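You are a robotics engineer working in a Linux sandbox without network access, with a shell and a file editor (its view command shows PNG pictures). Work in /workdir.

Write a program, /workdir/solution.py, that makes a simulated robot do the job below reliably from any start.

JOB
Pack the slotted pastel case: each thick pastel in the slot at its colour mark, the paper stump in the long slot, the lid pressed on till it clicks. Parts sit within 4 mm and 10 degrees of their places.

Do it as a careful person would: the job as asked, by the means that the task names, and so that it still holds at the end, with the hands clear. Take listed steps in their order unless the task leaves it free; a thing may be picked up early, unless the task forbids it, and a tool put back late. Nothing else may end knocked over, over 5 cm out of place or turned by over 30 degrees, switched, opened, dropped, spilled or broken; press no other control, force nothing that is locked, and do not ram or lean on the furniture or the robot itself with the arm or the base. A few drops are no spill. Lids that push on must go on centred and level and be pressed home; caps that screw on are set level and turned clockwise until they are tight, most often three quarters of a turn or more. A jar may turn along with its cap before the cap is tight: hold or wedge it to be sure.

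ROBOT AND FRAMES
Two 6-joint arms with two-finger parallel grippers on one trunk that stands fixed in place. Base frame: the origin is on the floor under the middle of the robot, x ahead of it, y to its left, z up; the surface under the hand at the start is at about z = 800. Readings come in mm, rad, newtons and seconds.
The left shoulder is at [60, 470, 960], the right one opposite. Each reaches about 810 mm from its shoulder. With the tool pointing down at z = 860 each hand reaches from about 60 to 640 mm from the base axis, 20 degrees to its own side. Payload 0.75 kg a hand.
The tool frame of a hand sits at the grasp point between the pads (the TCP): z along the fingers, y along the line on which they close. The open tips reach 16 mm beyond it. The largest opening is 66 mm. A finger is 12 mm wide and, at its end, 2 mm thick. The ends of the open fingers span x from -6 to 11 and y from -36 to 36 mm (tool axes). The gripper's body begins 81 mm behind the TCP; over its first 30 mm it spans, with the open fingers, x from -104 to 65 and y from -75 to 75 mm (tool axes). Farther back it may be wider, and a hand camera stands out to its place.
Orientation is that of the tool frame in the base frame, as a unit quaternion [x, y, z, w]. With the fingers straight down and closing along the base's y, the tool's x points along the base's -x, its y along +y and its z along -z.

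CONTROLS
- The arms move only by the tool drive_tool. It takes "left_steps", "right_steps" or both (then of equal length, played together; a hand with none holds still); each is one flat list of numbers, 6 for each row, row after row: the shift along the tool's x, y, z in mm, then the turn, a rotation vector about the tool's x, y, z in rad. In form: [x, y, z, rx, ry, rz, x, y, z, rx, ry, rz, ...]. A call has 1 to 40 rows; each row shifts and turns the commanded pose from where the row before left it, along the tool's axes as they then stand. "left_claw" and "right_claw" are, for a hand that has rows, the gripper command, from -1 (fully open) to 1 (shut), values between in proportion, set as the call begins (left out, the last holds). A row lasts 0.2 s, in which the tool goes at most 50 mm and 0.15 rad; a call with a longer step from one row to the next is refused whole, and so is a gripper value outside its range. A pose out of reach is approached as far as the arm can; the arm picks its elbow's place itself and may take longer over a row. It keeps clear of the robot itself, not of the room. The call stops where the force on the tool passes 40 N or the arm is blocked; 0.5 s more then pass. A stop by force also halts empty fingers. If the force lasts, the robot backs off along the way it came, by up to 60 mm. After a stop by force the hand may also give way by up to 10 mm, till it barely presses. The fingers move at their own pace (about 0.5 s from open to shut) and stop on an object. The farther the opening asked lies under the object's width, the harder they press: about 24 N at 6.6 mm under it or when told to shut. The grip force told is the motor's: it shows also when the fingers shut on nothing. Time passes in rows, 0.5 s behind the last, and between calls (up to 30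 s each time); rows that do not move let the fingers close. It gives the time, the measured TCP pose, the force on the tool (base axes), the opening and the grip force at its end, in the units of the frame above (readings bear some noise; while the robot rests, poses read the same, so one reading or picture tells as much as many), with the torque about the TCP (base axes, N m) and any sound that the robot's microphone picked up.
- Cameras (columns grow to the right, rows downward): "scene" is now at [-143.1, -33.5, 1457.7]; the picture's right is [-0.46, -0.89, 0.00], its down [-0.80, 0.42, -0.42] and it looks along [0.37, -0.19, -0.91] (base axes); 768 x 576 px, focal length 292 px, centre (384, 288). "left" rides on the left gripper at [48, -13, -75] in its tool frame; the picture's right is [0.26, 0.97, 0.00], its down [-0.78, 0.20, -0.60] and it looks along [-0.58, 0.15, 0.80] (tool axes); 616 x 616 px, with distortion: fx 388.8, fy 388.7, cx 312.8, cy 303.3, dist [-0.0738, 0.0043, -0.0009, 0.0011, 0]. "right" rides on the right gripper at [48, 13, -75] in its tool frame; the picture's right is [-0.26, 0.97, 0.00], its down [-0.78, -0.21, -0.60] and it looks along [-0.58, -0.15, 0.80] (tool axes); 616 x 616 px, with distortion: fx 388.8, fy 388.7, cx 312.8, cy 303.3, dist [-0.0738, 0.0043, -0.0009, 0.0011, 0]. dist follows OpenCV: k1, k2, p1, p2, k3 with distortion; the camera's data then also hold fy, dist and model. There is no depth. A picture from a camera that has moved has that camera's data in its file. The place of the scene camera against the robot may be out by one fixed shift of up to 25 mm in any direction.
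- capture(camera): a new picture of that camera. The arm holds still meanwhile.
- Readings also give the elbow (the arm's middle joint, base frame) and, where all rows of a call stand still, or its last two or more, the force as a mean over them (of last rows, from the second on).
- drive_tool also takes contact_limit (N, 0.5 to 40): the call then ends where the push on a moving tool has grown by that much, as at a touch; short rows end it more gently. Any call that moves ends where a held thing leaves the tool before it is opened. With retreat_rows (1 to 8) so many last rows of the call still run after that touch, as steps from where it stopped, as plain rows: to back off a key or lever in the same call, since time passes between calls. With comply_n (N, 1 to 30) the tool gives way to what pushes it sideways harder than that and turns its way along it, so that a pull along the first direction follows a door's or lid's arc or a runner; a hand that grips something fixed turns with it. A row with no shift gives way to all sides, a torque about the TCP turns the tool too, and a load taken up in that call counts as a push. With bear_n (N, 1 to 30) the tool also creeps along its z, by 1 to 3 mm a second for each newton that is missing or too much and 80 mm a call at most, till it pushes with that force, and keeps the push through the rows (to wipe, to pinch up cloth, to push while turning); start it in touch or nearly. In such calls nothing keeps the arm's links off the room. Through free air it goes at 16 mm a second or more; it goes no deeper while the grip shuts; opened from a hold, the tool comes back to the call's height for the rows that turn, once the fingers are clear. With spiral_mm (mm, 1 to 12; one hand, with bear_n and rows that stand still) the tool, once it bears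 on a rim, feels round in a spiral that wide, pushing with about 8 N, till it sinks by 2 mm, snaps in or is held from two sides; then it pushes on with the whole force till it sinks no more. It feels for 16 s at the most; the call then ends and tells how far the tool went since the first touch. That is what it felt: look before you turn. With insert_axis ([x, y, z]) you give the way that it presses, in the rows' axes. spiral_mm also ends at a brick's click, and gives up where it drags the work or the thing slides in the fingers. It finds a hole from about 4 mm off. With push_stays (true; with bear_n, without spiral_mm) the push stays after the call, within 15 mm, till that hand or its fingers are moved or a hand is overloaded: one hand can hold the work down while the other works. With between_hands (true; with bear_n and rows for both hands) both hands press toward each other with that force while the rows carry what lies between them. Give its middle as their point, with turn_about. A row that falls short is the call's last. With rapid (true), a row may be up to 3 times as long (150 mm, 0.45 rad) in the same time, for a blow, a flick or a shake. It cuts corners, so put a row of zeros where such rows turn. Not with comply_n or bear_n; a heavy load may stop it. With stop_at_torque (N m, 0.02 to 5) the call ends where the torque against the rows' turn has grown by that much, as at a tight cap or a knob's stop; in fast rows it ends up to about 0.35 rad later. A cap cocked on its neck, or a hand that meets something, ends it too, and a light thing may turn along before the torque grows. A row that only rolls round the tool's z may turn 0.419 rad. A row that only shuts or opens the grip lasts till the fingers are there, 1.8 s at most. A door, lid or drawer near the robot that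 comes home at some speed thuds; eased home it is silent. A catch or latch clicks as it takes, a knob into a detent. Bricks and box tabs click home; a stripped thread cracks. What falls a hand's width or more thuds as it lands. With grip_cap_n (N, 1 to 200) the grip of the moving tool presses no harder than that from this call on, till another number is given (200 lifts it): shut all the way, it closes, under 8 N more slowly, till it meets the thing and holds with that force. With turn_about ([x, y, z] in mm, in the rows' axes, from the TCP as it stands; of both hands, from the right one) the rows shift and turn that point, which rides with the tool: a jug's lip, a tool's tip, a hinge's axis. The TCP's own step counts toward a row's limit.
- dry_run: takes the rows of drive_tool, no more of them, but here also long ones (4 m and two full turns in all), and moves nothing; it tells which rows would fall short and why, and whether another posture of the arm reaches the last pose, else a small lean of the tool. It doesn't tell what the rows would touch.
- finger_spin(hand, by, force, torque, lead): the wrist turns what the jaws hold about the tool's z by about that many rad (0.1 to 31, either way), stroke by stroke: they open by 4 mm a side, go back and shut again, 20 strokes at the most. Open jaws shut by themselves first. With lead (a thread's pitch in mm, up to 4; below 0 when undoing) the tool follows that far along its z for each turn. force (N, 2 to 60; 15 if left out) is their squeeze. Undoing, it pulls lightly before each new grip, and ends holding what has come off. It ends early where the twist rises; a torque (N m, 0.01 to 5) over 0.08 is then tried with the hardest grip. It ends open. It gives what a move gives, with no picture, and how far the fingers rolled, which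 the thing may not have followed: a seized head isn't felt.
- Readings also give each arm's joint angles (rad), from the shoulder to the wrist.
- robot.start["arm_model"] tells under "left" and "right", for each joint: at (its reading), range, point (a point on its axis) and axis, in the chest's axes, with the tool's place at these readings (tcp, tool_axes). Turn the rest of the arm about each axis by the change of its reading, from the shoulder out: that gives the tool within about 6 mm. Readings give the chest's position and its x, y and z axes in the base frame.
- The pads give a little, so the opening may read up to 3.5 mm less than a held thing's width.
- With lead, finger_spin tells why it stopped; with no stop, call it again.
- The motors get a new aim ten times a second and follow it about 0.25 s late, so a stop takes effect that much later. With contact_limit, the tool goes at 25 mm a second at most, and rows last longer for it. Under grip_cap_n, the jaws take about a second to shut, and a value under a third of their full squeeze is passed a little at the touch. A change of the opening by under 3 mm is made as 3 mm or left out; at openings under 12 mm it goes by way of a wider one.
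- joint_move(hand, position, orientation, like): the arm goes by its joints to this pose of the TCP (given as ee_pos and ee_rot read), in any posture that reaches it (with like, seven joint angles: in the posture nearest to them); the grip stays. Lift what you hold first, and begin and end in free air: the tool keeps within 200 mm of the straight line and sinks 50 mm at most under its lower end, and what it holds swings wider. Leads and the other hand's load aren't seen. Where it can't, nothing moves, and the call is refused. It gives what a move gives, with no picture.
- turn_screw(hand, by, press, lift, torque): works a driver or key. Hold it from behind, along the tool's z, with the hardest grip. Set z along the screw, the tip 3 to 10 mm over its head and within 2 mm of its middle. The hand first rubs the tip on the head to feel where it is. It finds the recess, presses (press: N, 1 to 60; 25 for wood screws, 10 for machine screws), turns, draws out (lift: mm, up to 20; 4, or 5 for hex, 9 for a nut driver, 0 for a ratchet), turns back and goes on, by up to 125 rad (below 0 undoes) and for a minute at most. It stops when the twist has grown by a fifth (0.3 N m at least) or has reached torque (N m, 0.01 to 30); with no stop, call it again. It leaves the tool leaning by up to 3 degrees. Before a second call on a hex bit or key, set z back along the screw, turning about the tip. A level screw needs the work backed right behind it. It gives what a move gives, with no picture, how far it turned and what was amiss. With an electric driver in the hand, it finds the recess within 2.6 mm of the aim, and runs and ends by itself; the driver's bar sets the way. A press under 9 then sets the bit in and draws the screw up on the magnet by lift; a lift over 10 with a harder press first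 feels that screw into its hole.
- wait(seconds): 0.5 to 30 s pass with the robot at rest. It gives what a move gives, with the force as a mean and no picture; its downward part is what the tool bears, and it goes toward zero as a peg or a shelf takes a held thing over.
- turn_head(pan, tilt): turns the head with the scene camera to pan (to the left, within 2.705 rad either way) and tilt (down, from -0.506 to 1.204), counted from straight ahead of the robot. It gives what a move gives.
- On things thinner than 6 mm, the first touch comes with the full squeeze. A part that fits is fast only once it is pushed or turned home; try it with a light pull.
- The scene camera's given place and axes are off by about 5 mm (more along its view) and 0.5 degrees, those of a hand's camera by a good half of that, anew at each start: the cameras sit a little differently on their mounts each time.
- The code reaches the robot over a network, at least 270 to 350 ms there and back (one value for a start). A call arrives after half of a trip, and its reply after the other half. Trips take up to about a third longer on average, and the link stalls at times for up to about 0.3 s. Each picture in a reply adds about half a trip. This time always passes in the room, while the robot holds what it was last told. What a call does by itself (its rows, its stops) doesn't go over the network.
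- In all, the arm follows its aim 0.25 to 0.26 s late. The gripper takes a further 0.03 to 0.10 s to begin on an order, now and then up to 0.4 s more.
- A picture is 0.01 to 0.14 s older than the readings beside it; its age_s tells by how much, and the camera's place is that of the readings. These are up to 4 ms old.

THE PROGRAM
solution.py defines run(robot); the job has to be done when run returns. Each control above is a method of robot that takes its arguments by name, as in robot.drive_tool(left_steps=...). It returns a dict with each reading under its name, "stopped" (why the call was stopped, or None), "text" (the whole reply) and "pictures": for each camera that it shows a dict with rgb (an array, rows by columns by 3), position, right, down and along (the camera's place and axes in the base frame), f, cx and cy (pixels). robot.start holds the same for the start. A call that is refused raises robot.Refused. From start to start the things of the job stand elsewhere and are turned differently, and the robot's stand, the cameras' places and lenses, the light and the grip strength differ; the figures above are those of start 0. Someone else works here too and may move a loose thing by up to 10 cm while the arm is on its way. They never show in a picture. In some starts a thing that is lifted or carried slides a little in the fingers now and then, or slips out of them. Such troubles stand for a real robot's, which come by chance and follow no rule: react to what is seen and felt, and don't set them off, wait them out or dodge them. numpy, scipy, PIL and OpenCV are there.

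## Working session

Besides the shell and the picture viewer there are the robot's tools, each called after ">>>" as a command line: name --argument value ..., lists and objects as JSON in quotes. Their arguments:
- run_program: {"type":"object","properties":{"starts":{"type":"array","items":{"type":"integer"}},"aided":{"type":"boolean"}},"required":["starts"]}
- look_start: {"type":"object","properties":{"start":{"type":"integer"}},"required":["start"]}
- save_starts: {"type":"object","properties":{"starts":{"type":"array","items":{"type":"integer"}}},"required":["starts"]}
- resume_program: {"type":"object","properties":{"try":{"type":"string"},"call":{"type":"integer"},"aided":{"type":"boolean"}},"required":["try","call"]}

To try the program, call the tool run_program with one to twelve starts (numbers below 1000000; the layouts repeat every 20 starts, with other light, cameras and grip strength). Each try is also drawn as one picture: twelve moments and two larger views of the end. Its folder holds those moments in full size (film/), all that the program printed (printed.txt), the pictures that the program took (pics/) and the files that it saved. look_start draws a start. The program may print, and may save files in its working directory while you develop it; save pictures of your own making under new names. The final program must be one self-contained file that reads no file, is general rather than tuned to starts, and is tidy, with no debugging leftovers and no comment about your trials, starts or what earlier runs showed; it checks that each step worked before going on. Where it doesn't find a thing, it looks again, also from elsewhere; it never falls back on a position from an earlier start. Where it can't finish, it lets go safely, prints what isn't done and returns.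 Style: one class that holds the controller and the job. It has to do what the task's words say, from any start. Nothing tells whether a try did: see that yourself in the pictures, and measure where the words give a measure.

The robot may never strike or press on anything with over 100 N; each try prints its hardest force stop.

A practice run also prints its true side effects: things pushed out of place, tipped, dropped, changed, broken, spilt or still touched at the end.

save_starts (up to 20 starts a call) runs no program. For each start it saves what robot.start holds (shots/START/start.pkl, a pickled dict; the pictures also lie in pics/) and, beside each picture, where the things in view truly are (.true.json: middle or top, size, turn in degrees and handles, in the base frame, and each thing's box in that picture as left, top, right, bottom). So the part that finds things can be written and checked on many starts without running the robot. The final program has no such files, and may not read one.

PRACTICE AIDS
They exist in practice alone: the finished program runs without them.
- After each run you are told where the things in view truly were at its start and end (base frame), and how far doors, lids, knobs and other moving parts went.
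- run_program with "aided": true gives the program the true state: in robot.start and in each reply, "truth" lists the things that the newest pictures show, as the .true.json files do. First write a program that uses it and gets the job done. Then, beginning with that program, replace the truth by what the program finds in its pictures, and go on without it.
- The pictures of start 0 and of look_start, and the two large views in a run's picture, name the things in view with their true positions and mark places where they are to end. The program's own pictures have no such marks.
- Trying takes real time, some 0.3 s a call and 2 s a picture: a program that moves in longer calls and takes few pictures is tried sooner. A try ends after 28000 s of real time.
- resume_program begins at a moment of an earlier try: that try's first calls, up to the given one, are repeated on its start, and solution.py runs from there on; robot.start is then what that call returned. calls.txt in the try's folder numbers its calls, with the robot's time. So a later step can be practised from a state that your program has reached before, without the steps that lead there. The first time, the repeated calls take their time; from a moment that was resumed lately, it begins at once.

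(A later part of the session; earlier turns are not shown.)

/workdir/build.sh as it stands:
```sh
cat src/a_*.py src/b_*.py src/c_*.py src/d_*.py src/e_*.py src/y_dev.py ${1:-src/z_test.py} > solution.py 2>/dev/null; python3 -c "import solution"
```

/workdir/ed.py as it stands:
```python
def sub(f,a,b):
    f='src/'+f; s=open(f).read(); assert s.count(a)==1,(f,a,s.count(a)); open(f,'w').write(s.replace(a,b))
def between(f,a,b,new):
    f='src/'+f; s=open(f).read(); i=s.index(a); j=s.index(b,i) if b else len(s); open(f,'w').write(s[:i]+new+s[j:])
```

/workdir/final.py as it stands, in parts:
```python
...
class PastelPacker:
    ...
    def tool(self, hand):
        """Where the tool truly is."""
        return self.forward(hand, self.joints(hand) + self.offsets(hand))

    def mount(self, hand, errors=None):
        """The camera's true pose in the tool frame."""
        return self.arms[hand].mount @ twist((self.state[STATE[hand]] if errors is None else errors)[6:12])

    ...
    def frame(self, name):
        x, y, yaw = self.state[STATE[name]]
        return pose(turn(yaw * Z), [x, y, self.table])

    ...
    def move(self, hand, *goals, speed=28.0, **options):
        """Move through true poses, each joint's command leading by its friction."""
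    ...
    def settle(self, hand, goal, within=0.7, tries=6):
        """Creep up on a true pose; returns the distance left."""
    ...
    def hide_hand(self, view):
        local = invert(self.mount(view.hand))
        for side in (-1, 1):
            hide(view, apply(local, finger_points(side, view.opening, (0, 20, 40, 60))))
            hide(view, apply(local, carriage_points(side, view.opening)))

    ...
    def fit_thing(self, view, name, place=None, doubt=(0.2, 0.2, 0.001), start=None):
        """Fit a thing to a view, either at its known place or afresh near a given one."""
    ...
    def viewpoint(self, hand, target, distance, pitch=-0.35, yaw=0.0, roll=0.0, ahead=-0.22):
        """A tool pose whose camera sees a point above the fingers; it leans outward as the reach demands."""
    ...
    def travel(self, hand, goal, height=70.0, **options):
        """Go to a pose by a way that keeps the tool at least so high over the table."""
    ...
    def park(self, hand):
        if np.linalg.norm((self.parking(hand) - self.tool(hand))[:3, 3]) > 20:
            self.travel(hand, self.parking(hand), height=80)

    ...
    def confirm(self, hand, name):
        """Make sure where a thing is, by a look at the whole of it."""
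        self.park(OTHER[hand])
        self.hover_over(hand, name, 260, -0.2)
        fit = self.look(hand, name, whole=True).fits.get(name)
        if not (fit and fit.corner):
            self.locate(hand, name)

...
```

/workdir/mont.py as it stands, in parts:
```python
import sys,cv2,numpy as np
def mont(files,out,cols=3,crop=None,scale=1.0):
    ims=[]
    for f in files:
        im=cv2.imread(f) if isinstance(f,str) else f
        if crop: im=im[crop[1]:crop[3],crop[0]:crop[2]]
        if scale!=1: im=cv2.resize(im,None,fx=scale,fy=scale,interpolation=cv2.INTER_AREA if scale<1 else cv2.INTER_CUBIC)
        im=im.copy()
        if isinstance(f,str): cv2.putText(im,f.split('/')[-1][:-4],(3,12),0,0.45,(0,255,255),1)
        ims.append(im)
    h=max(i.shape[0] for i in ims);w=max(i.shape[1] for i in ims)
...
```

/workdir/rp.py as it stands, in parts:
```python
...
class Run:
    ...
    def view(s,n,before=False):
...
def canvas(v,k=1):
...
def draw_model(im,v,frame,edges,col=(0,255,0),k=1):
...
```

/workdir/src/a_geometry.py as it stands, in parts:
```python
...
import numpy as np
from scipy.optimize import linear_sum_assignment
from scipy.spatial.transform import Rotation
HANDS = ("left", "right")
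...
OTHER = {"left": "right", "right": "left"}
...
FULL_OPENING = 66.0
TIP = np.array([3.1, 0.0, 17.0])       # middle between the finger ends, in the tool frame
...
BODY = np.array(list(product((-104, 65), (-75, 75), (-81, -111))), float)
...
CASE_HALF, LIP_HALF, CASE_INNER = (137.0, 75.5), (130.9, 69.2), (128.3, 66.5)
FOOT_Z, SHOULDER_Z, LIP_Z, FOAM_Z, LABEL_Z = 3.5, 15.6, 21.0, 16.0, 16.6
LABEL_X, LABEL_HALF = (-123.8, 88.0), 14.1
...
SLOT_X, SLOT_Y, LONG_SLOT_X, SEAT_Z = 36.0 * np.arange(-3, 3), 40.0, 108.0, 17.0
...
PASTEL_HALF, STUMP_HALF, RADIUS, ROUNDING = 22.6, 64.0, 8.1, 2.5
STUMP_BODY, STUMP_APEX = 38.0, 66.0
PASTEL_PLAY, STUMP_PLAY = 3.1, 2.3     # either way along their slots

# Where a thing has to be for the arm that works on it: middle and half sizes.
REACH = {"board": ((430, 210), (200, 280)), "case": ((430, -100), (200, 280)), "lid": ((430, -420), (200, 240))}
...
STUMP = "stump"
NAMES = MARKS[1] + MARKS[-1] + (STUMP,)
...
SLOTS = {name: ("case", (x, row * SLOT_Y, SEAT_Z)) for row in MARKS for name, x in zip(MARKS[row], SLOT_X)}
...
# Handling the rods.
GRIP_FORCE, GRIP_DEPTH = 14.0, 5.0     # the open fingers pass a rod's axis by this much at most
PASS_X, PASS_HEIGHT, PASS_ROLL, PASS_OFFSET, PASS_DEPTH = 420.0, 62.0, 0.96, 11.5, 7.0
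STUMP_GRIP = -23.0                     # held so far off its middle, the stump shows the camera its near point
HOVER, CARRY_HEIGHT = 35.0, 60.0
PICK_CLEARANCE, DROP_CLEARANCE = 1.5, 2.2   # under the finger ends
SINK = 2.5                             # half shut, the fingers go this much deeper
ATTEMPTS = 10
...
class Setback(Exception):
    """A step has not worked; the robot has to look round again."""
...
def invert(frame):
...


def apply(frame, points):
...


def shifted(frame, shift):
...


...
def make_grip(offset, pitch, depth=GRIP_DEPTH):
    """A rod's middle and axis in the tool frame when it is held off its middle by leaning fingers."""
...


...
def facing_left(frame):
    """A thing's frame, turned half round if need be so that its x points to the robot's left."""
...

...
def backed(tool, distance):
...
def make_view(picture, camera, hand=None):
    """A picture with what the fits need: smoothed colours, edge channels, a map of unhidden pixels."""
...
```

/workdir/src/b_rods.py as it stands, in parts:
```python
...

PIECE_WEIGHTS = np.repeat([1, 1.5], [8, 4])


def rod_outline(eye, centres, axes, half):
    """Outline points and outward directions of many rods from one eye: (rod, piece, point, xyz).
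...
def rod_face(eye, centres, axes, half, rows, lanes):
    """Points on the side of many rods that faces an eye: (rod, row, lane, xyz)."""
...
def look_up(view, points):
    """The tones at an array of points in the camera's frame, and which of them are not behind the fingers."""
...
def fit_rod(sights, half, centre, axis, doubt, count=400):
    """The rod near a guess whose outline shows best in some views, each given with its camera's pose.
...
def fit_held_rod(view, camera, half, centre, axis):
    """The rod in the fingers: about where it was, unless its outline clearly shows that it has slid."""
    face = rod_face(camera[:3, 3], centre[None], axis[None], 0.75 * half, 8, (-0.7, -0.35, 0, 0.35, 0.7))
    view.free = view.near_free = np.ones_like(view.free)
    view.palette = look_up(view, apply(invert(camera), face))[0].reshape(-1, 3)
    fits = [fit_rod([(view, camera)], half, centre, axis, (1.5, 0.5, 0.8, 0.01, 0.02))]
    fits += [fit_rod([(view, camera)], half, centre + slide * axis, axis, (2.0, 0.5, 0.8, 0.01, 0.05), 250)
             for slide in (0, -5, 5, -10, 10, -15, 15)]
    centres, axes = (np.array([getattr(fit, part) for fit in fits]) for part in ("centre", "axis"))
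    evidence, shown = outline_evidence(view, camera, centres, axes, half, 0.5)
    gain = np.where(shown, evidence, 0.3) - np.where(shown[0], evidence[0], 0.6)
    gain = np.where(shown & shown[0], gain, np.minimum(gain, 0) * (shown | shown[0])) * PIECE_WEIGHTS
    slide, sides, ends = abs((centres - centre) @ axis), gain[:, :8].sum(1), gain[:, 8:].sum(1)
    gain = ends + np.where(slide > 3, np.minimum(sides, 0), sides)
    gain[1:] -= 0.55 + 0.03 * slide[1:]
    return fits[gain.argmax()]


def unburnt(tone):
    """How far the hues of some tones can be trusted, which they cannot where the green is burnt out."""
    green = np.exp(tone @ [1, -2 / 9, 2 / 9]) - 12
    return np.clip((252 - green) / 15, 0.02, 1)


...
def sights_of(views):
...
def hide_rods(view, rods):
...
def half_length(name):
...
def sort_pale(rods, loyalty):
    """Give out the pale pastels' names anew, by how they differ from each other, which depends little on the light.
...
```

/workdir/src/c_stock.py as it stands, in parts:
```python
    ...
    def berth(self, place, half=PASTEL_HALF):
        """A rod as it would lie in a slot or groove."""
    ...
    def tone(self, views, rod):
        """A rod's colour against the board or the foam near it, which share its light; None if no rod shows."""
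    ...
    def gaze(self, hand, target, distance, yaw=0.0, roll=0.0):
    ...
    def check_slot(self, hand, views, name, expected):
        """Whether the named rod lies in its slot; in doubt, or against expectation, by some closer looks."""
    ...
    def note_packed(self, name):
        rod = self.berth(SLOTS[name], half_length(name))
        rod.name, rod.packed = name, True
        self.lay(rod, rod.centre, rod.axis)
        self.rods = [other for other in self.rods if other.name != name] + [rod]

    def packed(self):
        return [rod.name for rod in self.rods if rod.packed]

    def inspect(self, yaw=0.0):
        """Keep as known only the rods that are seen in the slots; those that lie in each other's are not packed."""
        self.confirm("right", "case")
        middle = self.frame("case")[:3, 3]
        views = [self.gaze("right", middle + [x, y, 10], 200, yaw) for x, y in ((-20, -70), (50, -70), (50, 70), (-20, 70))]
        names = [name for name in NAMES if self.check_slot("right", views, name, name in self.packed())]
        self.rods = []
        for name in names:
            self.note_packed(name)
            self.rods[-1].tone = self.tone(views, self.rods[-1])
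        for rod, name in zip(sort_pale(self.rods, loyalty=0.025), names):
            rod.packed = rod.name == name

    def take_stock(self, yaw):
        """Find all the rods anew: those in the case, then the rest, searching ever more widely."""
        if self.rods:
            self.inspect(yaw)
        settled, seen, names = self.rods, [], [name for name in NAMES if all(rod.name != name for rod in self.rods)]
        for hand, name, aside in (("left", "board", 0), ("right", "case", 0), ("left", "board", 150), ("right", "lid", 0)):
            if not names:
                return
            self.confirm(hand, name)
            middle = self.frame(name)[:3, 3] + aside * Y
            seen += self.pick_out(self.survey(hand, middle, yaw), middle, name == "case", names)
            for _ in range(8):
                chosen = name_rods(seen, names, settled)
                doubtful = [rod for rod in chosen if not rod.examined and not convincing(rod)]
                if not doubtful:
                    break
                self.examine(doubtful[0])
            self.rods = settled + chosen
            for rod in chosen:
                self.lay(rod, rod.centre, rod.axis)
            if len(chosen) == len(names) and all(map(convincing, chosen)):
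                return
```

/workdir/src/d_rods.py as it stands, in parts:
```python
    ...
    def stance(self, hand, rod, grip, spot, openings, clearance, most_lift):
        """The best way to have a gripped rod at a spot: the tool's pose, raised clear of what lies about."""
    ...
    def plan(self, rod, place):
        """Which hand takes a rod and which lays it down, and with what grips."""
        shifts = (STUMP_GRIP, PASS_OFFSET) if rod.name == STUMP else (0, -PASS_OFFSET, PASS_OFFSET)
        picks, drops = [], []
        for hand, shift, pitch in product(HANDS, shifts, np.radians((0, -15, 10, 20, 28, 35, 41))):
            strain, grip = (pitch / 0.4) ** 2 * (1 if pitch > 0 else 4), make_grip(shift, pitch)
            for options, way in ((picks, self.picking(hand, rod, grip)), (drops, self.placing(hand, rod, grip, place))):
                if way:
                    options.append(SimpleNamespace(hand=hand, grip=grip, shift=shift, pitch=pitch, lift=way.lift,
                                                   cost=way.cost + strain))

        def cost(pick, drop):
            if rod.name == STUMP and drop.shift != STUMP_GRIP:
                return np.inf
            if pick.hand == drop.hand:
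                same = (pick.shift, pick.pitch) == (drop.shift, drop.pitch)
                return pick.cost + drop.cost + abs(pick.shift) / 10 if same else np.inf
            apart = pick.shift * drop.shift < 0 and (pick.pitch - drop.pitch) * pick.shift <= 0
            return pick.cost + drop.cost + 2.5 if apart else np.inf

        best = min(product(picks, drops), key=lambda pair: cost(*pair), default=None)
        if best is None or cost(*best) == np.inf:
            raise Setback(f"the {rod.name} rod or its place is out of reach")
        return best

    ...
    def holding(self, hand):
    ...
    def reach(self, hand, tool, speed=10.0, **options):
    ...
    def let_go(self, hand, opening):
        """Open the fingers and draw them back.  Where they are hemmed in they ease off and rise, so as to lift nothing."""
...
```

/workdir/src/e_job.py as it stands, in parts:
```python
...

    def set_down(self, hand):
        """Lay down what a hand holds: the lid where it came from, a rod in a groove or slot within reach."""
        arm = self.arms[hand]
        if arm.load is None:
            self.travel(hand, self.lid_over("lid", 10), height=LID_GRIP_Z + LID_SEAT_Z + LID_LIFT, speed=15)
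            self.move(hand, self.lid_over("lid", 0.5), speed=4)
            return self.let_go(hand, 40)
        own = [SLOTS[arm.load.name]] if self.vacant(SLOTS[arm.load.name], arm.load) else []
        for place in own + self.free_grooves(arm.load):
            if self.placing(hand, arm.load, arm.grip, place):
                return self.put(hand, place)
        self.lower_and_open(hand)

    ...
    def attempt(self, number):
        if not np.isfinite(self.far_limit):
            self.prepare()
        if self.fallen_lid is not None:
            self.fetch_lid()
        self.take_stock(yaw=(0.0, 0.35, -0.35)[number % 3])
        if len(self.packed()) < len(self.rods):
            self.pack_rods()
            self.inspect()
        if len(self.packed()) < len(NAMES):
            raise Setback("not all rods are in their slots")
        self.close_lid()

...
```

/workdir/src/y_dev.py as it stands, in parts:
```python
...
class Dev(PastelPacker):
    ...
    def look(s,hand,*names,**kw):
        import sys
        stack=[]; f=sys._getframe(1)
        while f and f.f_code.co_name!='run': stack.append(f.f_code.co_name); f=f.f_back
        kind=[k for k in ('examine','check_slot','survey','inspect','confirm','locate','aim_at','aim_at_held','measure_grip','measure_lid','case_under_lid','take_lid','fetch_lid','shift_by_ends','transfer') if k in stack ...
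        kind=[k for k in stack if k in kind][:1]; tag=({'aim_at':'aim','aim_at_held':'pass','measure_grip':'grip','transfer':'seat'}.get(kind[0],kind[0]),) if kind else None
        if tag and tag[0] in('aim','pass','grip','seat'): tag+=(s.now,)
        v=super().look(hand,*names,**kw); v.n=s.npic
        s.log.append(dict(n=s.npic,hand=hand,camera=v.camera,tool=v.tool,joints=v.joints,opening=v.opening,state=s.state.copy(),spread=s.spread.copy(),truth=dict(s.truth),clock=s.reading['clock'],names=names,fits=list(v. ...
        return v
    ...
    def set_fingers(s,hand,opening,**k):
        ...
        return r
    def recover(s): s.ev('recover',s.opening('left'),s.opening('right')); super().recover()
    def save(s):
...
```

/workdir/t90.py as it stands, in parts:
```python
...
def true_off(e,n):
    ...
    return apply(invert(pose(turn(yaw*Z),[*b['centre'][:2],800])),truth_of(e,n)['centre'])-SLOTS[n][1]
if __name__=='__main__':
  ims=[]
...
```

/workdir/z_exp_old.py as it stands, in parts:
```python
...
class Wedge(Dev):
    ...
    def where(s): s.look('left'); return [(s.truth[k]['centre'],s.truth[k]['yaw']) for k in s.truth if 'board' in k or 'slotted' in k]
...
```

View /workdir/pics/m.png

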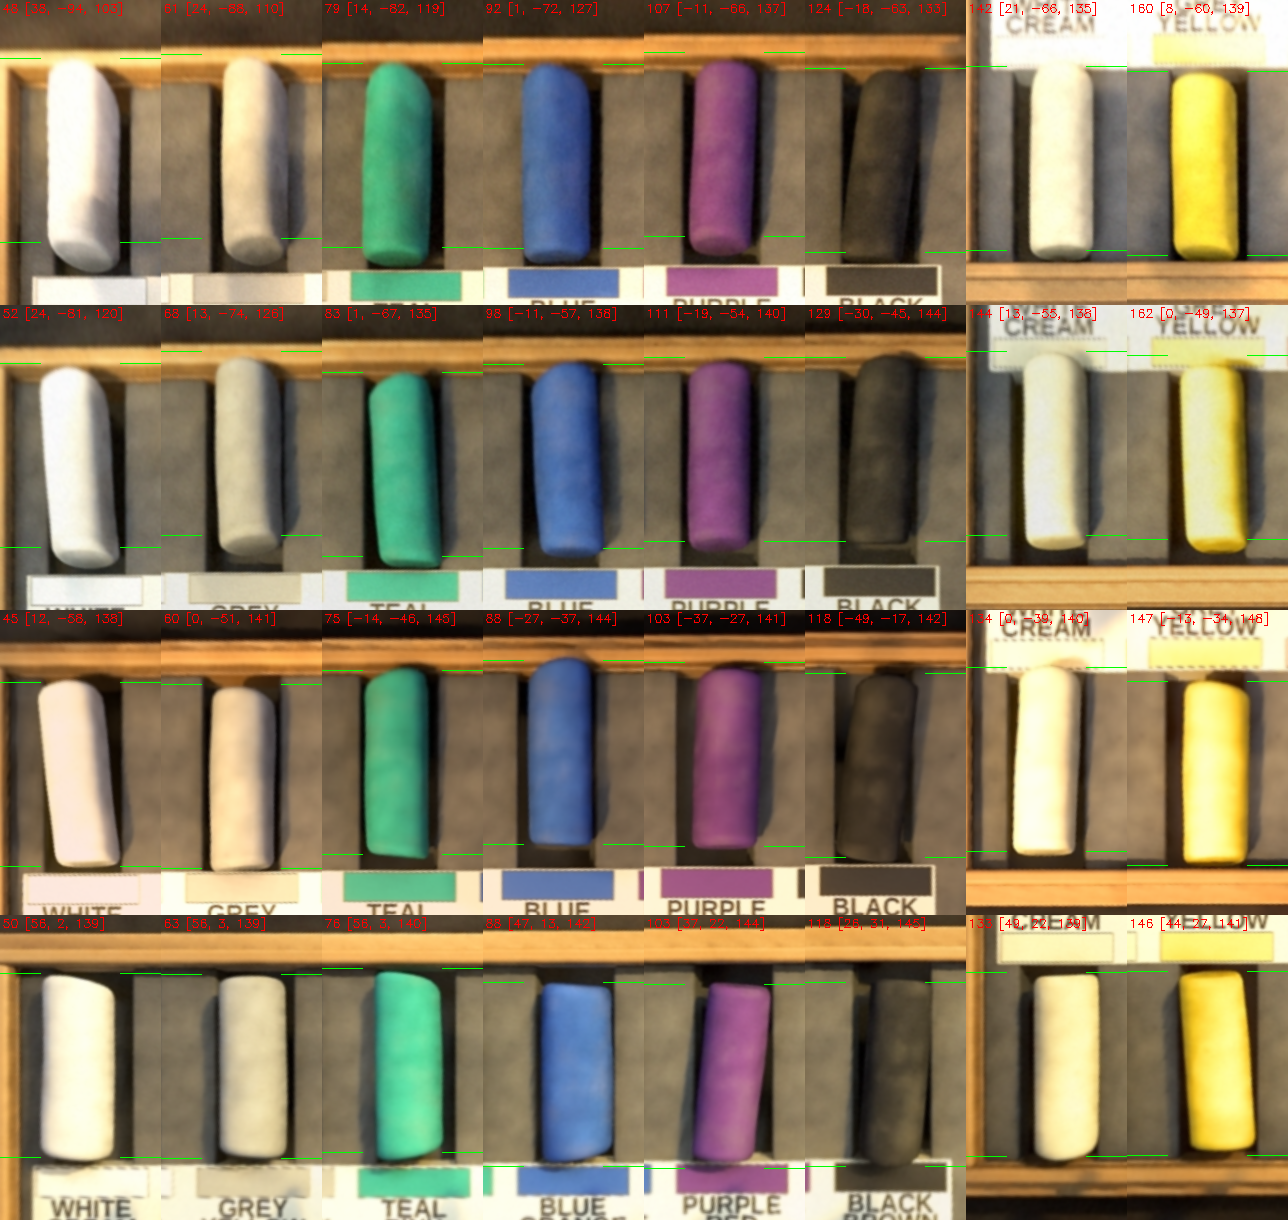

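```bash
cd /workdir && cat > t91.py <<'EOF'
# cache: per (view set, rod) the side fit, for trying end measures quickly
from t90 import *
cv2.setNumThreads(1)
items=[]
def small(v,p,n):
    return SimpleNamespace(picture={k:x for k,x in v.picture.items() if k!='rgb'},camera=invert(p.frame('case'))@v.camera)
for name in sys.argv[2:]:
    r=Run(name); p=r.p
    tops=[e for e in r.log if e['tag'] and e['tag'][0]=='top']
    for a,b in zip(tops[::2],tops[1::2]):
        views=[r.view(e['n']) for e in (a,b)]; me=a['tag'][1]
        for x in b['rods']:
            n=x['name']
            if not x.get('packed') or SLOTS[n][1][1]!=SLOTS[me][1][1] or abs(SLOTS[n][1][0]-SLOTS[me][1][0])>40: continue
            bb=p.berth(SLOTS[n]); f=fit_rod(sights_of(views),bb.half,bb.centre,bb.axis,(2,1.5,0.2,0.07,0.01),300); F=invert(p.frame('case'))
            items.append(dict(run=name,n=n,own=n==me,pics=(a['n'],b['n']),centre=apply(F,f.centre),axis=F[:3,:3]@f.axis,tru=true_off(b,n),kind='top'))
    ins=[e for e in r.log if e['tag']==('inspect',)][-4:]
    if ins and len([x for x in ins[-1]['rods'] if x.get('packed')])>=12:
        views=[r.view(e['n']) for e in ins]
        for n in NAMES[:12]:
            t=true_off(ins[-1],n)
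            if abs(t).max()>6 or t[2]>1.5: continue
            bb=p.berth(SLOTS[n]); f=fit_rod(sights_of(views),bb.half,bb.centre,bb.axis,(2,1.5,0.2,0.07,0.01),300); F=invert(p.frame('case'))
            items.append(dict(run=name,n=n,own=True,pics=tuple(e['n'] for e in ins),centre=apply(F,f.centre),axis=F[:3,:3]@f.axis,tru=t,kind='inspect'))
pickle.dump(items,open(sys.argv[1],'wb'))
EOF
(OMP_NUM_THREADS=1 timeout 550 python3 t91.py k1.pkl runs/015_* runs/013_start1{48,49,50,53} & OMP_NUM_THREADS=1 timeout 550 python3 t91.py k2.pkl runs/013_start1{55,58,59} runs/014_*; wait)
cat > t92.py <<'EOF'
from t90 import *
import functools
cv2.setNumThreads(1)
items=pickle.load(open('k1.pkl','rb'))+pickle.load(open('k2.pkl','rb'))
getrun=functools.lru_cache(2)(Run)
@functools.lru_cache(8)
def getviews(run,pics):
    r=getrun(run); vs=[r.view(n) for n in pics]; F=invert(r.p.frame('case')); return [(v,F@v.camera) for v in vs]
STEPS=np.arange(-5,5.1,.25); GAPS=np.array([-2,-1.2,-.6,.6,1.2,2])
for q in items:
    q['views']=[]
    centres=np.float32(q['centre']+np.outer(STEPS+SLOTS[q['n']][1][1]-q['centre'][1],Y)); axes=np.float32(np.tile(q['axis'],(len(STEPS),1)))
    for v,cam in getviews(q['run'],q['pics']):
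        eye=cam[:3,3]; P,O=(x[:,8:].reshape(len(STEPS),16,3) for x in rod_outline(eye,centres,axes,PASTEL_HALF))
        t,sh=look_up(v,apply(invert(cam),P[:,:,None]+GAPS[:,None]*O[:,:,None]))
        face,fs=look_up(v,apply(invert(cam),rod_face(eye,centres[20:21],axes[:1],PASTEL_HALF,8,(-.7,-.35,0,.35,.7))))
        q['views'].append(dict(eye=eye,P=np.float32(P),t=t,sh=sh.all(2),pal=face[fs]))
pickle.dump(items,open('ends.pkl','wb')); print(len(items))
EOF
OMP_NUM_THREADS=1 timeout 400 python3 t92.py
```

```text
248
```

```bash
cd /workdir && cat > t93.py <<'EOF'
from rp import *
np.set_printoptions(precision=2,suppress=True,linewidth=200)
items=pickle.load(open('ends.pkl','rb')); STEPS=np.arange(-5,5.1,.25)
def hidden(eye,P,margin=1.0):
    h=np.zeros(P.shape[:-1],bool)
    for edge,top in ((LABEL_HALF,LABEL_Z),(CASE_INNER[1],LIP_Z)):
        part=(edge*np.sign(P[...,1])-P[...,1])/(eye[1]-P[...,1])
        h|=(part>-.02)&(part<1)&(P[...,2]+part*(eye[2]-P[...,2])<top+margin)
    return h
def measure(q,g=1,c0=.25,w=2,occl='top',neutral=.3,prior=.002,blur=2,pw=0):
    tot=np.zeros(len(STEPS))
    for v in q['views']:
        t=v['t']; ins,out=t[:,:,g],t[:,:,5-g]
        con=np.linalg.norm(ins-out,axis=-1)
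        if len(v['pal'])<10: continue
        d=lambda x: np.linalg.norm((x[:,:,None]-v['pal'])*[.5,1,1],axis=-1).min(2)
        di,do=d(t[:,:,0]),d(t[:,:,5])
        con=np.minimum(con,.8)
        if pw: con=np.minimum(con,.1+pw*do)
        ev=con/(con+c0+w*di)
        if occl=='top': ok=(v['sh']&(v['P'][...,2]>SEAT_Z)).all(0); tot+=(ev*ok).sum(1)/16
        elif occl=='none': ok=v['sh'].all(0); tot+=(ev*ok).sum(1)/16
        elif occl=='soft': ok=v['sh'].all(0)*np.where(v['P'][20,:,2]>SEAT_Z,1,neutral); tot+=(ev*ok).sum(1)/16
        else: tot+=(np.where(hidden(v['eye'],v['P']),neutral,ev)*v['sh'].all(0)).sum(1)/16
    tot=cv2.GaussianBlur(tot[None],(0,0),blur)[0]-prior*STEPS**2
    return STEPS[tot.argmax()]
def report(**k):
    s=str(k)
    for kind in ('top','inspect'):
        qs=[q for q in items if q['kind']==kind]; e=np.array([measure(q,**k)-q['tru'][1] for q in qs]); sg=np.array([np.sign(np.mean([v['eye'][1] for v in q['views']])-SLOTS[q['n']][1][1]) for q in qs])
        s+=f" | {kind} {e.mean():.2f} eye {(e*sg).mean():.2f} sd {e.std():.2f} >1.5:{(abs(e)>1.5).sum()} >2.2:{(abs(e)>2.2).sum()}/{len(e)}"
    print(s)
if __name__=='__main__':
    for occl in ('top','none','soft','geo'):
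        for g in (1,2):
            for pw in (0,3): report(occl=occl,g=g,pw=pw)
    for w in (0,1,4): report(w=w,occl='soft')
    for c0 in (.1,.5): report(c0=c0,occl='soft')
EOF
timeout 500 python3 t93.py
```

```text
{'occl': 'top', 'g': 1, 'pw': 0} | top 0.19 eye -0.04 sd 0.87 >1.5:3 >2.2:2/56 | inspect -0.10 eye -0.11 sd 0.90 >1.5:18 >2.2:3/192
{'occl': 'top', 'g': 1, 'pw': 3} | top 0.10 eye 0.06 sd 0.70 >1.5:1 >2.2:0/56 | inspect -0.14 eye -0.12 sd 0.93 >1.5:20 >2.2:3/192
{'occl': 'top', 'g': 2, 'pw': 0} | top 0.31 eye -0.18 sd 0.81 >1.5:3 >2.2:1/56 | inspect 0.09 eye -0.23 sd 0.88 >1.5:13 >2.2:1/192
{'occl': 'top', 'g': 2, 'pw': 3} | top 0.28 eye -0.16 sd 0.76 >1.5:3 >2.2:0/56 | inspect 0.05 eye -0.24 sd 0.90 >1.5:13 >2.2:1/192
{'occl': 'none', 'g': 1, 'pw': 0} | top 0.30 eye -0.17 sd 0.57 >1.5:0 >2.2:0/56 | inspect 0.19 eye -0.32 sd 0.81 >1.5:14 >2.2:2/192
{'occl': 'none', 'g': 1, 'pw': 3} | top 0.33 eye -0.20 sd 0.68 >1.5:3 >2.2:0/56 | inspect 0.18 eye -0.38 sd 0.88 >1.5:23 >2.2:4/192
{'occl': 'none', 'g': 2, 'pw': 0} | top 0.31 eye -0.21 sd 0.65 >1.5:0 >2.2:0/56 | inspect 0.19 eye -0.26 sd 0.76 >1.5:7 >2.2:1/192
{'occl': 'none', 'g': 2, 'pw': 3} | top 0.32 eye -0.22 sd 0.68 >1.5:2 >2.2:0/56 | inspect 0.17 eye -0.31 sd 0.80 >1.5:9 >2.2:1/192
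{'occl': 'soft', 'g': 1, 'pw': 0} | top 0.16 eye -0.02 sd 0.64 >1.5:0 >2.2:0/56 | inspect 0.06 eye -0.21 sd 0.82 >1.5:14 >2.2:1/192
{'occl': 'soft', 'g': 1, 'pw': 3} | top 0.21 eye -0.06 sd 0.67 >1.5:1 >2.2:0/56 | inspect 0.01 eye -0.22 sd 0.88 >1.5:18 >2.2:2/192
{'occl': 'soft', 'g': 2, 'pw': 0} | top 0.25 eye -0.13 sd 0.66 >1.5:1 >2.2:0/56 | inspect 0.13 eye -0.23 sd 0.79 >1.5:8 >2.2:1/192
{'occl': 'soft', 'g': 2, 'pw': 3} | top 0.25 eye -0.13 sd 0.68 >1.5:1 >2.2:0/56 | inspect 0.09 eye -0.24 sd 0.81 >1.5:8 >2.2:1/192
{'occl': 'geo', 'g': 1, 'pw': 0} | top 0.28 eye -0.15 sd 0.61 >1.5:2 >2.2:0/56 | inspect 0.15 eye -0.24 sd 0.86 >1.5:18 >2.2:4/192
{'occl': 'geo', 'g': 1, 'pw': 3} | top 0.27 eye -0.13 sd 0.69 >1.5:3 >2.2:0/56 | inspect 0.10 eye -0.24 sd 0.88 >1.5:20 >2.2:3/192
{'occl': 'geo', 'g': 2, 'pw': 0} | top 0.28 eye -0.17 sd 0.63 >1.5:0 >2.2:0/56 | inspect 0.14 eye -0.19 sd 0.76 >1.5:11 >2.2:1/192
{'occl': 'geo', 'g': 2, 'pw': 3} | top 0.27 eye -0.16 sd 0.63 >1.5:0 >2.2:0/56 | inspect 0.11 eye -0.22 sd 0.78 >1.5:11 >2.2:1/192
{'w': 0, 'occl': 'soft'} | top 0.12 eye 0.00 sd 0.73 >1.5:1 >2.2:1/56 | inspect 0.07 eye -0.20 sd 0.94 >1.5:21 >2.2:4/192
{'w': 1, 'occl': 'soft'} | top 0.18 eye -0.04 sd 0.63 >1.5:0 >2.2:0/56 | inspect 0.07 eye -0.21 sd 0.82 >1.5:13 >2.2:1/192
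{'w': 4, 'occl': 'soft'} | top 0.17 eye -0.03 sd 0.63 >1.5:0 >2.2:0/56 | inspect 0.02 eye -0.20 sd 0.81 >1.5:11 >2.2:1/192
{'c0': 0.1, 'occl': 'soft'} | top 0.22 eye -0.06 sd 0.74 >1.5:1 >2.2:1/56 | inspect 0.05 eye -0.20 sd 0.80 >1.5:12 >2.2:1/192
{'c0': 0.5, 'occl': 'soft'} | top 0.19 eye -0.04 sd 0.61 >1.5:0 >2.2:0/56 | inspect 0.07 eye -0.21 sd 0.82 >1.5:13 >2.2:1/192
```

```bash
cd /workdir && grep moved runs/015_*/events.txt | cut -c1-120; cat > t94.py <<'EOF'
from rp import *
import sys
ims=[]
for spec in sys.argv[1:]:
    name,n=spec.split(':'); n=int(n); r=Run(name); p=r.p
    v=r.view(n,before=True); e=r.e[n]; hide_rods(v,[SimpleNamespace(**x) for x in e['rods']]); im=canvas(v,1)
    f=p.fit_thing(v,'case'); g=p.fit_thing(v,'case',doubt=(3,3,.025))
    print(spec,e['tag'],[(x.good,x.count,x.shown,round(x.share,2),round(x.surprise),x.value[12:15]-p.state[24:27]) for x in (f,g)])
    draw_model(im,v,p.frame('case'),case_edges,(0,255,0))
    v=r.view(n); draw_model(im,v,p.frame('case'),case_edges,(0,0,255)); ims.append(im)
mont(ims,'pics/m.png',2)
EOF
python3 t94.py 014_start149:115 $(grep "moved case" runs/015_start149/events.txt | sed -E 's/^\[([0-9]+) .*/015_start149:\1/' | head -3)
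```

```text
runs/015_start149/events.txt:[150 t941] moved board [0.7 4.4 0.5] 62 66
runs/015_start149/events.txt:[163 t1037] moved case [ 0.2  3.6 -0.7] 109 112
runs/015_start163/events.txt:[105 t648] moved board [-0.6  3.3  0.1] 61 61
runs/015_start163/events.txt:[115 t736] moved board [ 1.5 -4.2 -0.1] 26 26
014_start149:115 ('pass', 'yellow') [(np.False_, 33, 43, np.float64(0.25), 4, array([-0. ,  0.1,  0. ])), (True, 36, 42, np.float64(0.86), 2, array([-3.6, -0. ,  0. ]))]
015_start149:163 ('post', 'yellow') [(np.False_, 90, 108, np.float64(0.0), 14, array([ 0.1,  0.3, -0. ])), (True, 109, 110, np.float64(0.95), 2, array([ 0.2,  3.6, -0. ]))]
```

View /workdir/pics/m.png

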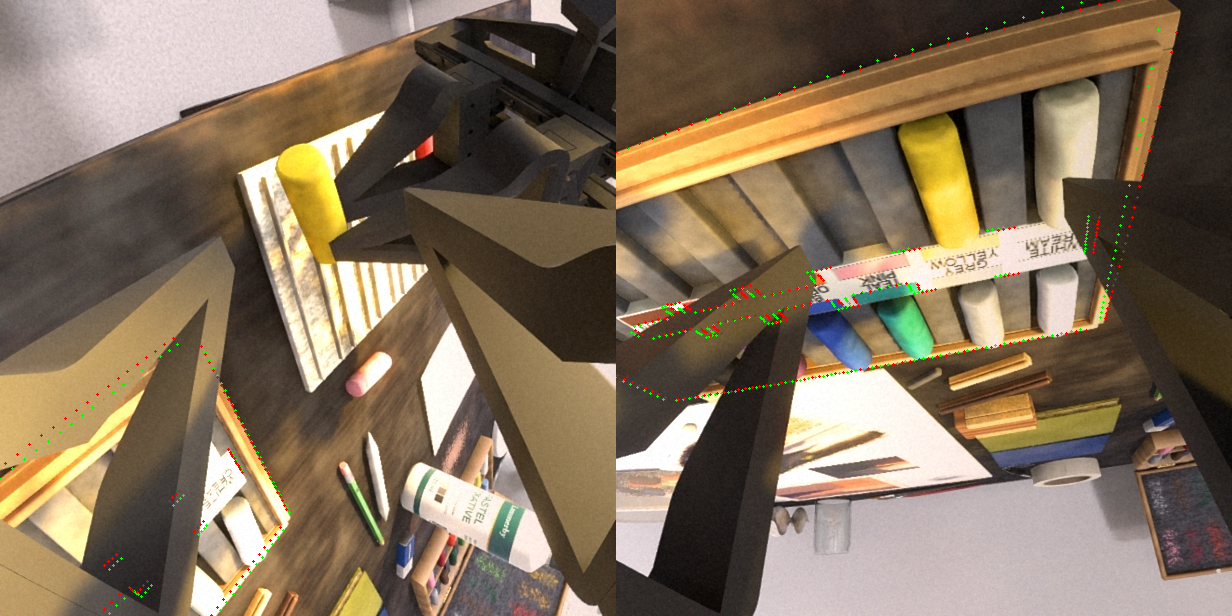

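```bash
cd /workdir && cp -r src src_v14 && python3 - <<'EOF'
from ed import *
sub('a_geometry.py','''PASTEL_PLAY, STUMP_PLAY = 3.1, 2.3     # either way along their slots
''','''PASTEL_PLAY, STUMP_PLAY = 3.1, 2.3     # either way along their slots
OFF_CENTRE = 1.9                       # a rod farther than this from its slot's middle is moved there
''')
sub('a_geometry.py','''PICK_CLEARANCE, DROP_CLEARANCE = 1.5, 2.2   # under the finger ends
''','''PICK_CLEARANCE, SLIDE_CLEARANCE, DROP_CLEARANCE = 1.5, 1.8, 2.2   # under the finger ends
PITCHES = np.radians((0, -15, 10, 20, 28, 35, 41))
''')
sub('a_geometry.py','''GRIP_FORCE, GRIP_DEPTH = 14.0, 5.0     # the open fingers pass a rod's axis by this much at most
''','''GRIP_FORCE, SLIDE_FORCE = 14.0, 8.0
GRIP_DEPTH = 5.0                       # the open fingers pass a rod's axis by this much at most
''')
sub('d_rods.py','product(HANDS, shifts, np.radians((0, -15, 10, 20, 28, 35, 41)))','product(HANDS, shifts, PITCHES)')
sub('b_rods.py','''def unburnt(tone):''','''def slot_offset(views, berth):
    """How far along its slot a rod lies from the middle, by where its own colours end."""
    half, steps = berth.half, np.arange(-5, 5.1, 0.25)
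    rod = fit_rod(sights_of(views), half, berth.centre, berth.axis, (2, 1.5, 0.2, 1.6 / half, 0.2 / half), 300)
    centres = rod.centre + np.outer(steps - (rod.centre - berth.centre) @ berth.axis, berth.axis)
    axes, score = np.tile(rod.axis, (len(steps), 1)), -0.002 * steps ** 2
    for view in views:
        eye, local = view.camera[:3, 3], invert(view.camera)
        face, shown = look_up(view, apply(local, rod_face(eye, rod.centre[None], rod.axis[None], half, 8, LANES)))
        if shown.sum() >= 10:
            points, outward = (part[:, 8:].reshape(len(steps), -1, 1, 3) for part in rod_outline(eye, centres, axes, half))
            across, seen = look_up(view, apply(local, points + np.c_[[-2, -0.8, 0.8]] * outward))
            foreign = np.linalg.norm((across[:, :, :1] - face[shown]) * [0.5, 1, 1], axis=-1).min(2)
            contrast = np.minimum(np.linalg.norm(across[:, :, 1] - across[:, :, 2], axis=-1), 0.8)
            score += (contrast / (contrast + 0.25 + 2 * foreign) * seen.all((0, 2))).mean(1)
    return steps[gaussian_filter1d(score, 2, mode="nearest").argmax()]


def unburnt(tone):''')
sub('b_rods.py','''PIECE_WEIGHTS = np.repeat([1, 1.5], [8, 4])
''','''PIECE_WEIGHTS = np.repeat([1, 1.5], [8, 4])
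LANES = (-0.7, -0.35, 0, 0.35, 0.7)    # across a rod's face, where its colours are taken
''')
sub('b_rods.py','0.75 * half, 8, (-0.7, -0.35, 0, 0.35, 0.7))','0.75 * half, 8, LANES)')
sub('a_geometry.py','from scipy.optimize import','from scipy.ndimage import gaussian_filter1d\nfrom scipy.optimize import')
between('c_stock.py','    def inspect(self','    def take_stock','''    def row_views(self, yaw):
        """Views from above each row of slots."""
        case = facing_left(self.frame("case"))
        stations = [(x, SLOT_Y - 15) for x in (-90, 0, 90)] + [(x, -SLOT_Y - 15) for x in (90, 0, -90)]
        return [self.gaze("right", apply(case, (x, y, SEAT_Z)), 175, yaw) for x, y in stations]

    def inspect(self, yaw=0.0):
        """Keep as known only the rods that are seen in the slots; those that lie in each other's are not packed."""
        self.confirm("right", "case")
        views = self.row_views(yaw)
        names = [name for name in NAMES if self.check_slot("right", views, name, name in self.packed())]
        self.rods = []
        for name in names:
            rod = self.note_packed(name)
            rod.tone, rod.offset = self.tone(views, rod), slot_offset(views, rod)
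        for rod, name in zip(sort_pale(self.rods, loyalty=0.025), names):
            rod.packed = rod.name == name

''')
sub('c_stock.py','''        self.rods = [other for other in self.rods if other.name != name] + [rod]
''','''        self.rods = [other for other in self.rods if other.name != name] + [rod]
        return rod
''')
open('src/d_rods.py','a').write('''
    def slide(self, rod):
        """Take a rod that lies at one end of its slot lightly by its sides, and draw it to the middle."""
        def approach(hand, pitch):
            way = self.stance(hand, rod, make_grip(0, pitch), rod, (28, 24), SLIDE_CLEARANCE, 9.0)
            return way and SimpleNamespace(**vars(way), hand=hand, pitch=pitch)

        ways = filter(None, (approach(hand, pitch) for hand, pitch in product(HANDS, PITCHES)))
        way = min(ways, key=lambda way: way.cost + (way.pitch / 0.3) ** 2 + 3 * (way.hand == "left"), default=None)
        if way is None:
            return
        hand = way.hand
        self.park(OTHER[hand])
        self.travel(hand, backed(way.tool, 25), height=CARRY_HEIGHT, opening=FULL_OPENING)
        way = not self.look(hand, "case").missing and approach(hand, way.pitch)
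        if not way:
            raise Setback("the case is not where it was")
        self.move(hand, backed(way.tool, 14), opening=way.opening, speed=8)
        self.reach(hand, way.tool, speed=6)
        self.set_fingers(hand, 0, grip_cap_n=SLIDE_FORCE)
        if self.holding(hand):
            middle = shifted(self.tool(hand), -rod.offset * rod.axis)
            self.move(hand, middle)
            self.settle(hand, middle, within=0.5, tries=3)
        self.let_go(hand, way.opening)
''')
sub('e_job.py','''    def set_down(self, hand):''','''    def centre_rods(self):
        """Once all are in, bring those that lie at an end of their slots to the middle, and look again."""
        for _ in range(3):
            astray = [rod for rod in self.rods if rod.packed and abs(rod.offset) > OFF_CENTRE]
            if not astray or len(self.packed()) < len(NAMES):
                return
            for rod in astray:
                self.slide(rod)
            self.inspect()

    def set_down(self, hand):''')
sub('e_job.py','''            self.inspect()
        if len(self.packed()) < len(NAMES):''','''            self.inspect()
        self.centre_rods()
        if len(self.packed()) < len(NAMES):''')
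sub('y_dev.py',"kind=[k for k in ('examine',","kind=[k for k in ('slide','examine',")
sub('y_dev.py',"    def recover(s):","""    def inspect(s,yaw=0.0):
        super().inspect(yaw); s.ev('offsets',' '.join(f'{r.name[:3]}{r.offset:+.1f}' for r in s.rods))
    def slide(s,rod):
        s.ev('slide',rod.name,rod.offset); super().slide(rod)
    def recover(s):""")
EOF
./build.sh src/z_run.py && cat > t95.py <<'EOF'
# the new measure on old views
from t90 import *
cv2.setNumThreads(1)
E={'top':[],'inspect':[],'stump':[]}
for name in sys.argv[1:]:
    r=Run(name); p=r.p
    tops=[e for e in r.log if e['tag'] and e['tag'][0]=='top']
    for a,b in zip(tops[::2],tops[1::2]):
        views=[r.view(e['n']) for e in (a,b)]; n=a['tag'][1]
        E['top'].append(slot_offset(views,p.berth(SLOTS[n]))-true_off(b,n)[1])
    ins=[e for e in r.log if e['tag']==('inspect',)][-4:]
    if ins and len([x for x in ins[-1]['rods'] if x.get('packed')])>=12:
        views=[r.view(e['n']) for e in ins]
        for n in NAMES:
            t=true_off(ins[-1],n); m=slot_offset(views,p.berth(SLOTS[n],half_length(n)))
            E['stump' if n==STUMP else 'inspect'].append(m-t[1])
            if n==STUMP or abs(m-t[1])>1.7: print(name[5:],n,m,round(t[1],1))
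for k,e in E.items(): print(k,len(e),np.mean(e).round(2) if e else '',np.std(e).round(2) if e else '')
EOF
(OMP_NUM_THREADS=1 timeout 550 python3 t95.py runs/015_* runs/013_start1{48,49,50,53} > o1.txt & OMP_NUM_THREADS=1 timeout 550 python3 t95.py runs/013_start1{55,58,59} runs/014_* > o2.txt; wait); cat o1.txt o2.txt
```

```text
013_start148 stump 1.75 2.3
013_start149 cream 2.0 0.2
013_start149 stump 0.5 0.6
013_start150 stump 0.75 1.0
013_start153 stump 0.0 0.7
top 32 0.27 0.68
inspect 48 0.18 0.71
stump 4 -0.38 0.22
013_start155 stump -0.5 0.3
013_start158 stump 1.25 3.4
013_start159 stump 0.75 0.3
014_start141 white -1.5 -3.4
014_start141 stump -1.75 -2.4
014_start149 white 3.0 0.4
014_start149 teal -1.5 -3.7
014_start149 stump 0.75 0.7
014_start156 stump 1.5 0.9
014_start163 stump 0.25 0.7
014_start167 stump -0.25 0.2
014_start168 stump 1.0 1.2
014_start170 stump 0.25 0.1
014_start172 stump -0.75 -0.7
014_start174 stump 2.0 2.6
top 0  
inspect 144 0.18 0.77
stump 12 -0.22 0.74
```

```bash
cd /workdir && cat > t96.py <<'EOF'
# which rod ends the row views would show, for the layouts run so far
from rp import *
cv2.setNumThreads(1)
for name in sys.argv[1:]:
    try: r=Run(name); p=r.p; e=r.log[-1]; v0=r.view([x for x in r.log if x['hand']=='right'][-1]['n'])
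    except Exception: continue
    def gaze(hand,target,distance,yaw=0.,roll=0.):
        tool=p.viewpoint(hand,target,distance,-0.1,yaw,roll,ahead=-0.35)
        v=make_view(v0.picture,tool@p.mount(hand),hand); v.opening=66; p.hide_hand(v); v.free=v.clear; v.tool=tool; return v
    p.gaze=gaze; line=name[5:]+f" {p.frame('case')[:2,3].round()}"
    for yaw in (0,.35,-.35):
        views=p.row_views(yaw); cnt=[]
        for n in NAMES:
            b=p.berth(SLOTS[n],half_length(n)); c=0
            for v in views: c=c+look_up(v,apply(invert(v.camera),rod_outline(v.camera[:3,3],b.centre[None],b.axis[None],b.half)[0]))[1][0,8:].reshape(2,-1).all(1)
            cnt.append(c.min())
        line+=' '+''.join(map(str,cnt))+f" z{min(apply(v.tool,TIP)[2] for v in views)-800:.0f}/{min(apply(v.tool,BODY)[:,2].min() for v in views)-800:.0f}"
    print(line)
EOF
OMP_NUM_THREADS=1 timeout 500 python3 t96.py runs/014_* runs/013_start1{48,50,53,55,58,59} runs/012_start1{20,24,25}
```

```text
014_start141 [ 428. -141.] 3234341122322 z92/176 2344431123222 z92/178 1334441122221 z92/173
014_start149 [ 532. -114.] 3343332223222 z80/123 3334431123222 z80/130 3344231122222 z83/130
014_start156 [534. -45.] 3354331122222 z73/95 3344432223222 z74/103 2334441122121 z75/103
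014_start162 [ 383. -161.] 2334431122222 z92/179 3344331221211 z92/179 2344431223322 z92/178
014_start163 [ 496. -133.] 3344332223222 z87/148 2334331123122 z87/154 3334341122222 z87/147
014_start167 [443. -50.] 3343331222222 z86/140 2334331122122 z84/136 3334341122221 z86/141
014_start168 [325. -84.] 2343331222322 z87/173 2334431122222 z87/174 3334441122222 z87/169
014_start170 [ 442. -148.] 3334532223222 z90/169 3344431223222 z90/172 3244331122222 z90/169
014_start172 [ 402. -108.] 2223223444432 z89/167 2223223344331 z89/170 2222213334331 z90/170
014_start174 [ 489. -196.] 2223223334332 z89/168 2213223334331 z88/166 2222213334321 z89/167
013_start148 [325. -85.] 3343331222322 z91/177 2334441122222 z91/178 3334441122222 z91/173
013_start150 [ 442. -146.] 3344442223222 z90/168 3334431223222 z90/171 3334331122222 z89/168
013_start153 [ 430. -202.] 3344332223322 z91/177 2334531123222 z91/177 3334331122222 z91/177
013_start155 [360. -93.] 2222213334321 z92/179 2233223434432 z92/176 1221213444331 z92/172
013_start158 [ 471. -206.] 2343331222322 z89/173 2334431122222 z89/176 1334431122221 z90/175
013_start159 [ 475. -159.] 3344442223222 z83/156 3334431223122 z83/160 3334331122222 z83/155
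012_start120 [ 384. -210.] 2343431222322 z90/177 2334431122222 z90/177 3334341122221 z90/177
012_start124 [ 465. -155.] 3344341223222 z92/165 3344331223222 z91/168 3234331122222 z93/171
012_start125 [ 411. -231.] 3334532223322 z92/179 3344431223222 z92/179 3244331122222 z92/179
```

```bash
cd /workdir && python3 - <<'EOF'
from ed import *
sub('c_stock.py','''        """Views from above each row of slots."""
        case = facing_left(self.frame("case"))
        stations = [(x, SLOT_Y - 15) for x in (-90, 0, 90)] + [(x, -SLOT_Y - 15) for x in (90, 0, -90)]
''','''        """Views from above the near row of slots, then the far one."""
        case = facing_left(self.frame("case"))
        stations = [(x, SLOT_Y - 10) for x in (-105, -35, 35, 105)] + [(x, -SLOT_Y - 15) for x in (90, 0, -90)]
''')
EOF
for f in src/[a-e]_*.py; do awk -v f=$f 'length>120{print f":"FNR": "$0}' $f; done
```

```text
src/a_geometry.py:274:     return SimpleNamespace(points=table[:, :3], along=table[:, 3:6], darker=table[:, 6:9], channel=table[:, 9].astype(int))
src/a_geometry.py:379:         shown, pixels, normal, offset, found = find_edges(view, camera, model, reach, view.clear if clear is None else clear)
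src/a_geometry.py:380:         slopes = np.stack([((project(view.picture, apply(invert(camera_of(value + probe)), model.points[shown])) - pixels)
src/a_geometry.py:390:     outline, groups = np.isin(model.channel[shown], (WOOD, DIM)), [model.darker[shown] @ way > 0.7 for way in (X, -X, Y, -Y)]
src/a_geometry.py:483:         if all(np.hypot(*np.subtract(place[1:3], kept[1:3])) > 25 or np.cos(place[3] - kept[3]) < 0.95 for kept in best):
src/a_geometry.py:494:         fit = fit_edges(view, lid_edges, lambda value: invert(lid @ twist(value)) @ view.camera, [0, 0, height, 0, tilt, 0],
src/b_rods.py:44:     return centres[:, None, None] + along * axis + RADIUS * (np.sqrt(1 - across ** 2) * up + across * np.cross(axis, up))
src/b_rods.py:57:     changes = (np.linalg.norm(np.diff(face[:, 1:].mean(2), axis=1), axis=-1) + abs(np.diff(face[..., 0], 2, axis=1)).mean(2)
src/b_rods.py:126:                            likeness=likeness(marks[0], half), name=None, tone=None, support=None, examined=False, packed=False, stray=0.0, misses=0)
src/b_rods.py:157:             points, outward = (part[:, 8:].reshape(len(steps), -1, 1, 3) for part in rod_outline(eye, centres, axes, half))
src/b_rods.py:172:     """The lightness of the shadier half of a rod's face, the hues there, the other half's lightness; and their weights."""
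src/b_rods.py:212:     first, second = (rod.centre + np.outer(np.linspace(-1, 1, 15) * (rod.half - RADIUS), rod.axis) for rod in (one, other))
src/b_rods.py:260:     return likeness_as(rod, rod.name) > (0.275 if rod.examined and rod.name == "black" else 0.36 if rod.examined else SURE)
src/b_rods.py:282:     merits = np.reshape([max(merit(rod, name), 0) / (1 + rod.misses) for rod in kept for name in names], (len(kept), len(names)))
src/c_control.py:193:                 arm.load.centre, arm.load.axis, arm.load.support = apply(tool, arm.grip.centre), tool[:3, :3] @ arm.grip.axis, None
src/c_control.py:272:             return np.linalg.norm(fit.value[12:14] - self.frame("case")[:2, 3]) > 130 and (name == "lid" or fit.sides == 4)
src/c_control.py:284:         starts = [prior + np.r_[np.zeros(6), shift, np.zeros(3)] for shift in product((-4, 0, 4), (-4, 0, 4), (-8, 0, 8))]
src/c_control.py:312:         rise, drop = ([] if near or end[2, 3] > floor - 5 else [shifted(end, (floor - end[2, 3]) * Z)] for end in (here, goal))
src/c_stock.py:44:                 found.append(face[0] - np.r_[light[:, 0].mean(), np.average(light[:, 1:], 0, unburnt(ground)), light[:, 0].mean()])
src/c_stock.py:55:         spots = np.array(list(product(np.arange(-165, 166, step), np.arange(-215, 216, step), [0.0]))) + middle * [1, 1, 0]
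src/c_stock.py:163:         for hand, name, aside in (("left", "board", 0), ("right", "case", 0), ("left", "board", 150), ("right", "lid", 0)):
src/d_rods.py:37:                       + 1.5 * max(stretch - EASY_STRETCH - 2, 0) + (max(body[:, 0].max() - self.far_limit, 0) / 10) ** 2)
src/d_rods.py:114:         seen = fit_rod(sights_of(views), rod.half, rod.centre, rod.axis, (2.5, 2.0, 2.0, 1.2 / rod.half, 1.2 / rod.half))
src/d_rods.py:150:         arm.grip = SimpleNamespace(centre=apply(local, seen.centre) * [1, 0, 1], axis=unit(axis * [1, 0, 1]) * -np.sign(axis[0]))
src/d_rods.py:165:         """Open the fingers and draw them back.  Where they are hemmed in they ease off and rise, so as to lift nothing."""
src/d_rods.py:266:         for hand, place, shift, pitch in product(HANDS, self.free_grooves(rod)[:3], (0, -2.5, 2.5), np.radians((0, -15, 15, 30))):
src/d_rods.py:267:             ways = [self.stance(hand, rod, make_grip(shift, pitch), SimpleNamespace(centre=spot.centre, axis=unit(np.cross(Z, spot.axis))),
src/d_rods.py:270:                 yield ways[0].cost + ways[1].cost + abs(shift) / 2 + (pitch / 0.4) ** 2, hand, place, ways[0].tool, ways[1].tool
src/e_job.py:102:             if "snap" in self.heard or self.drive(hand, [shifted(arm.command, -1.5 * row * Z) for row in (1, 2, 3, 3, 3)]):
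```

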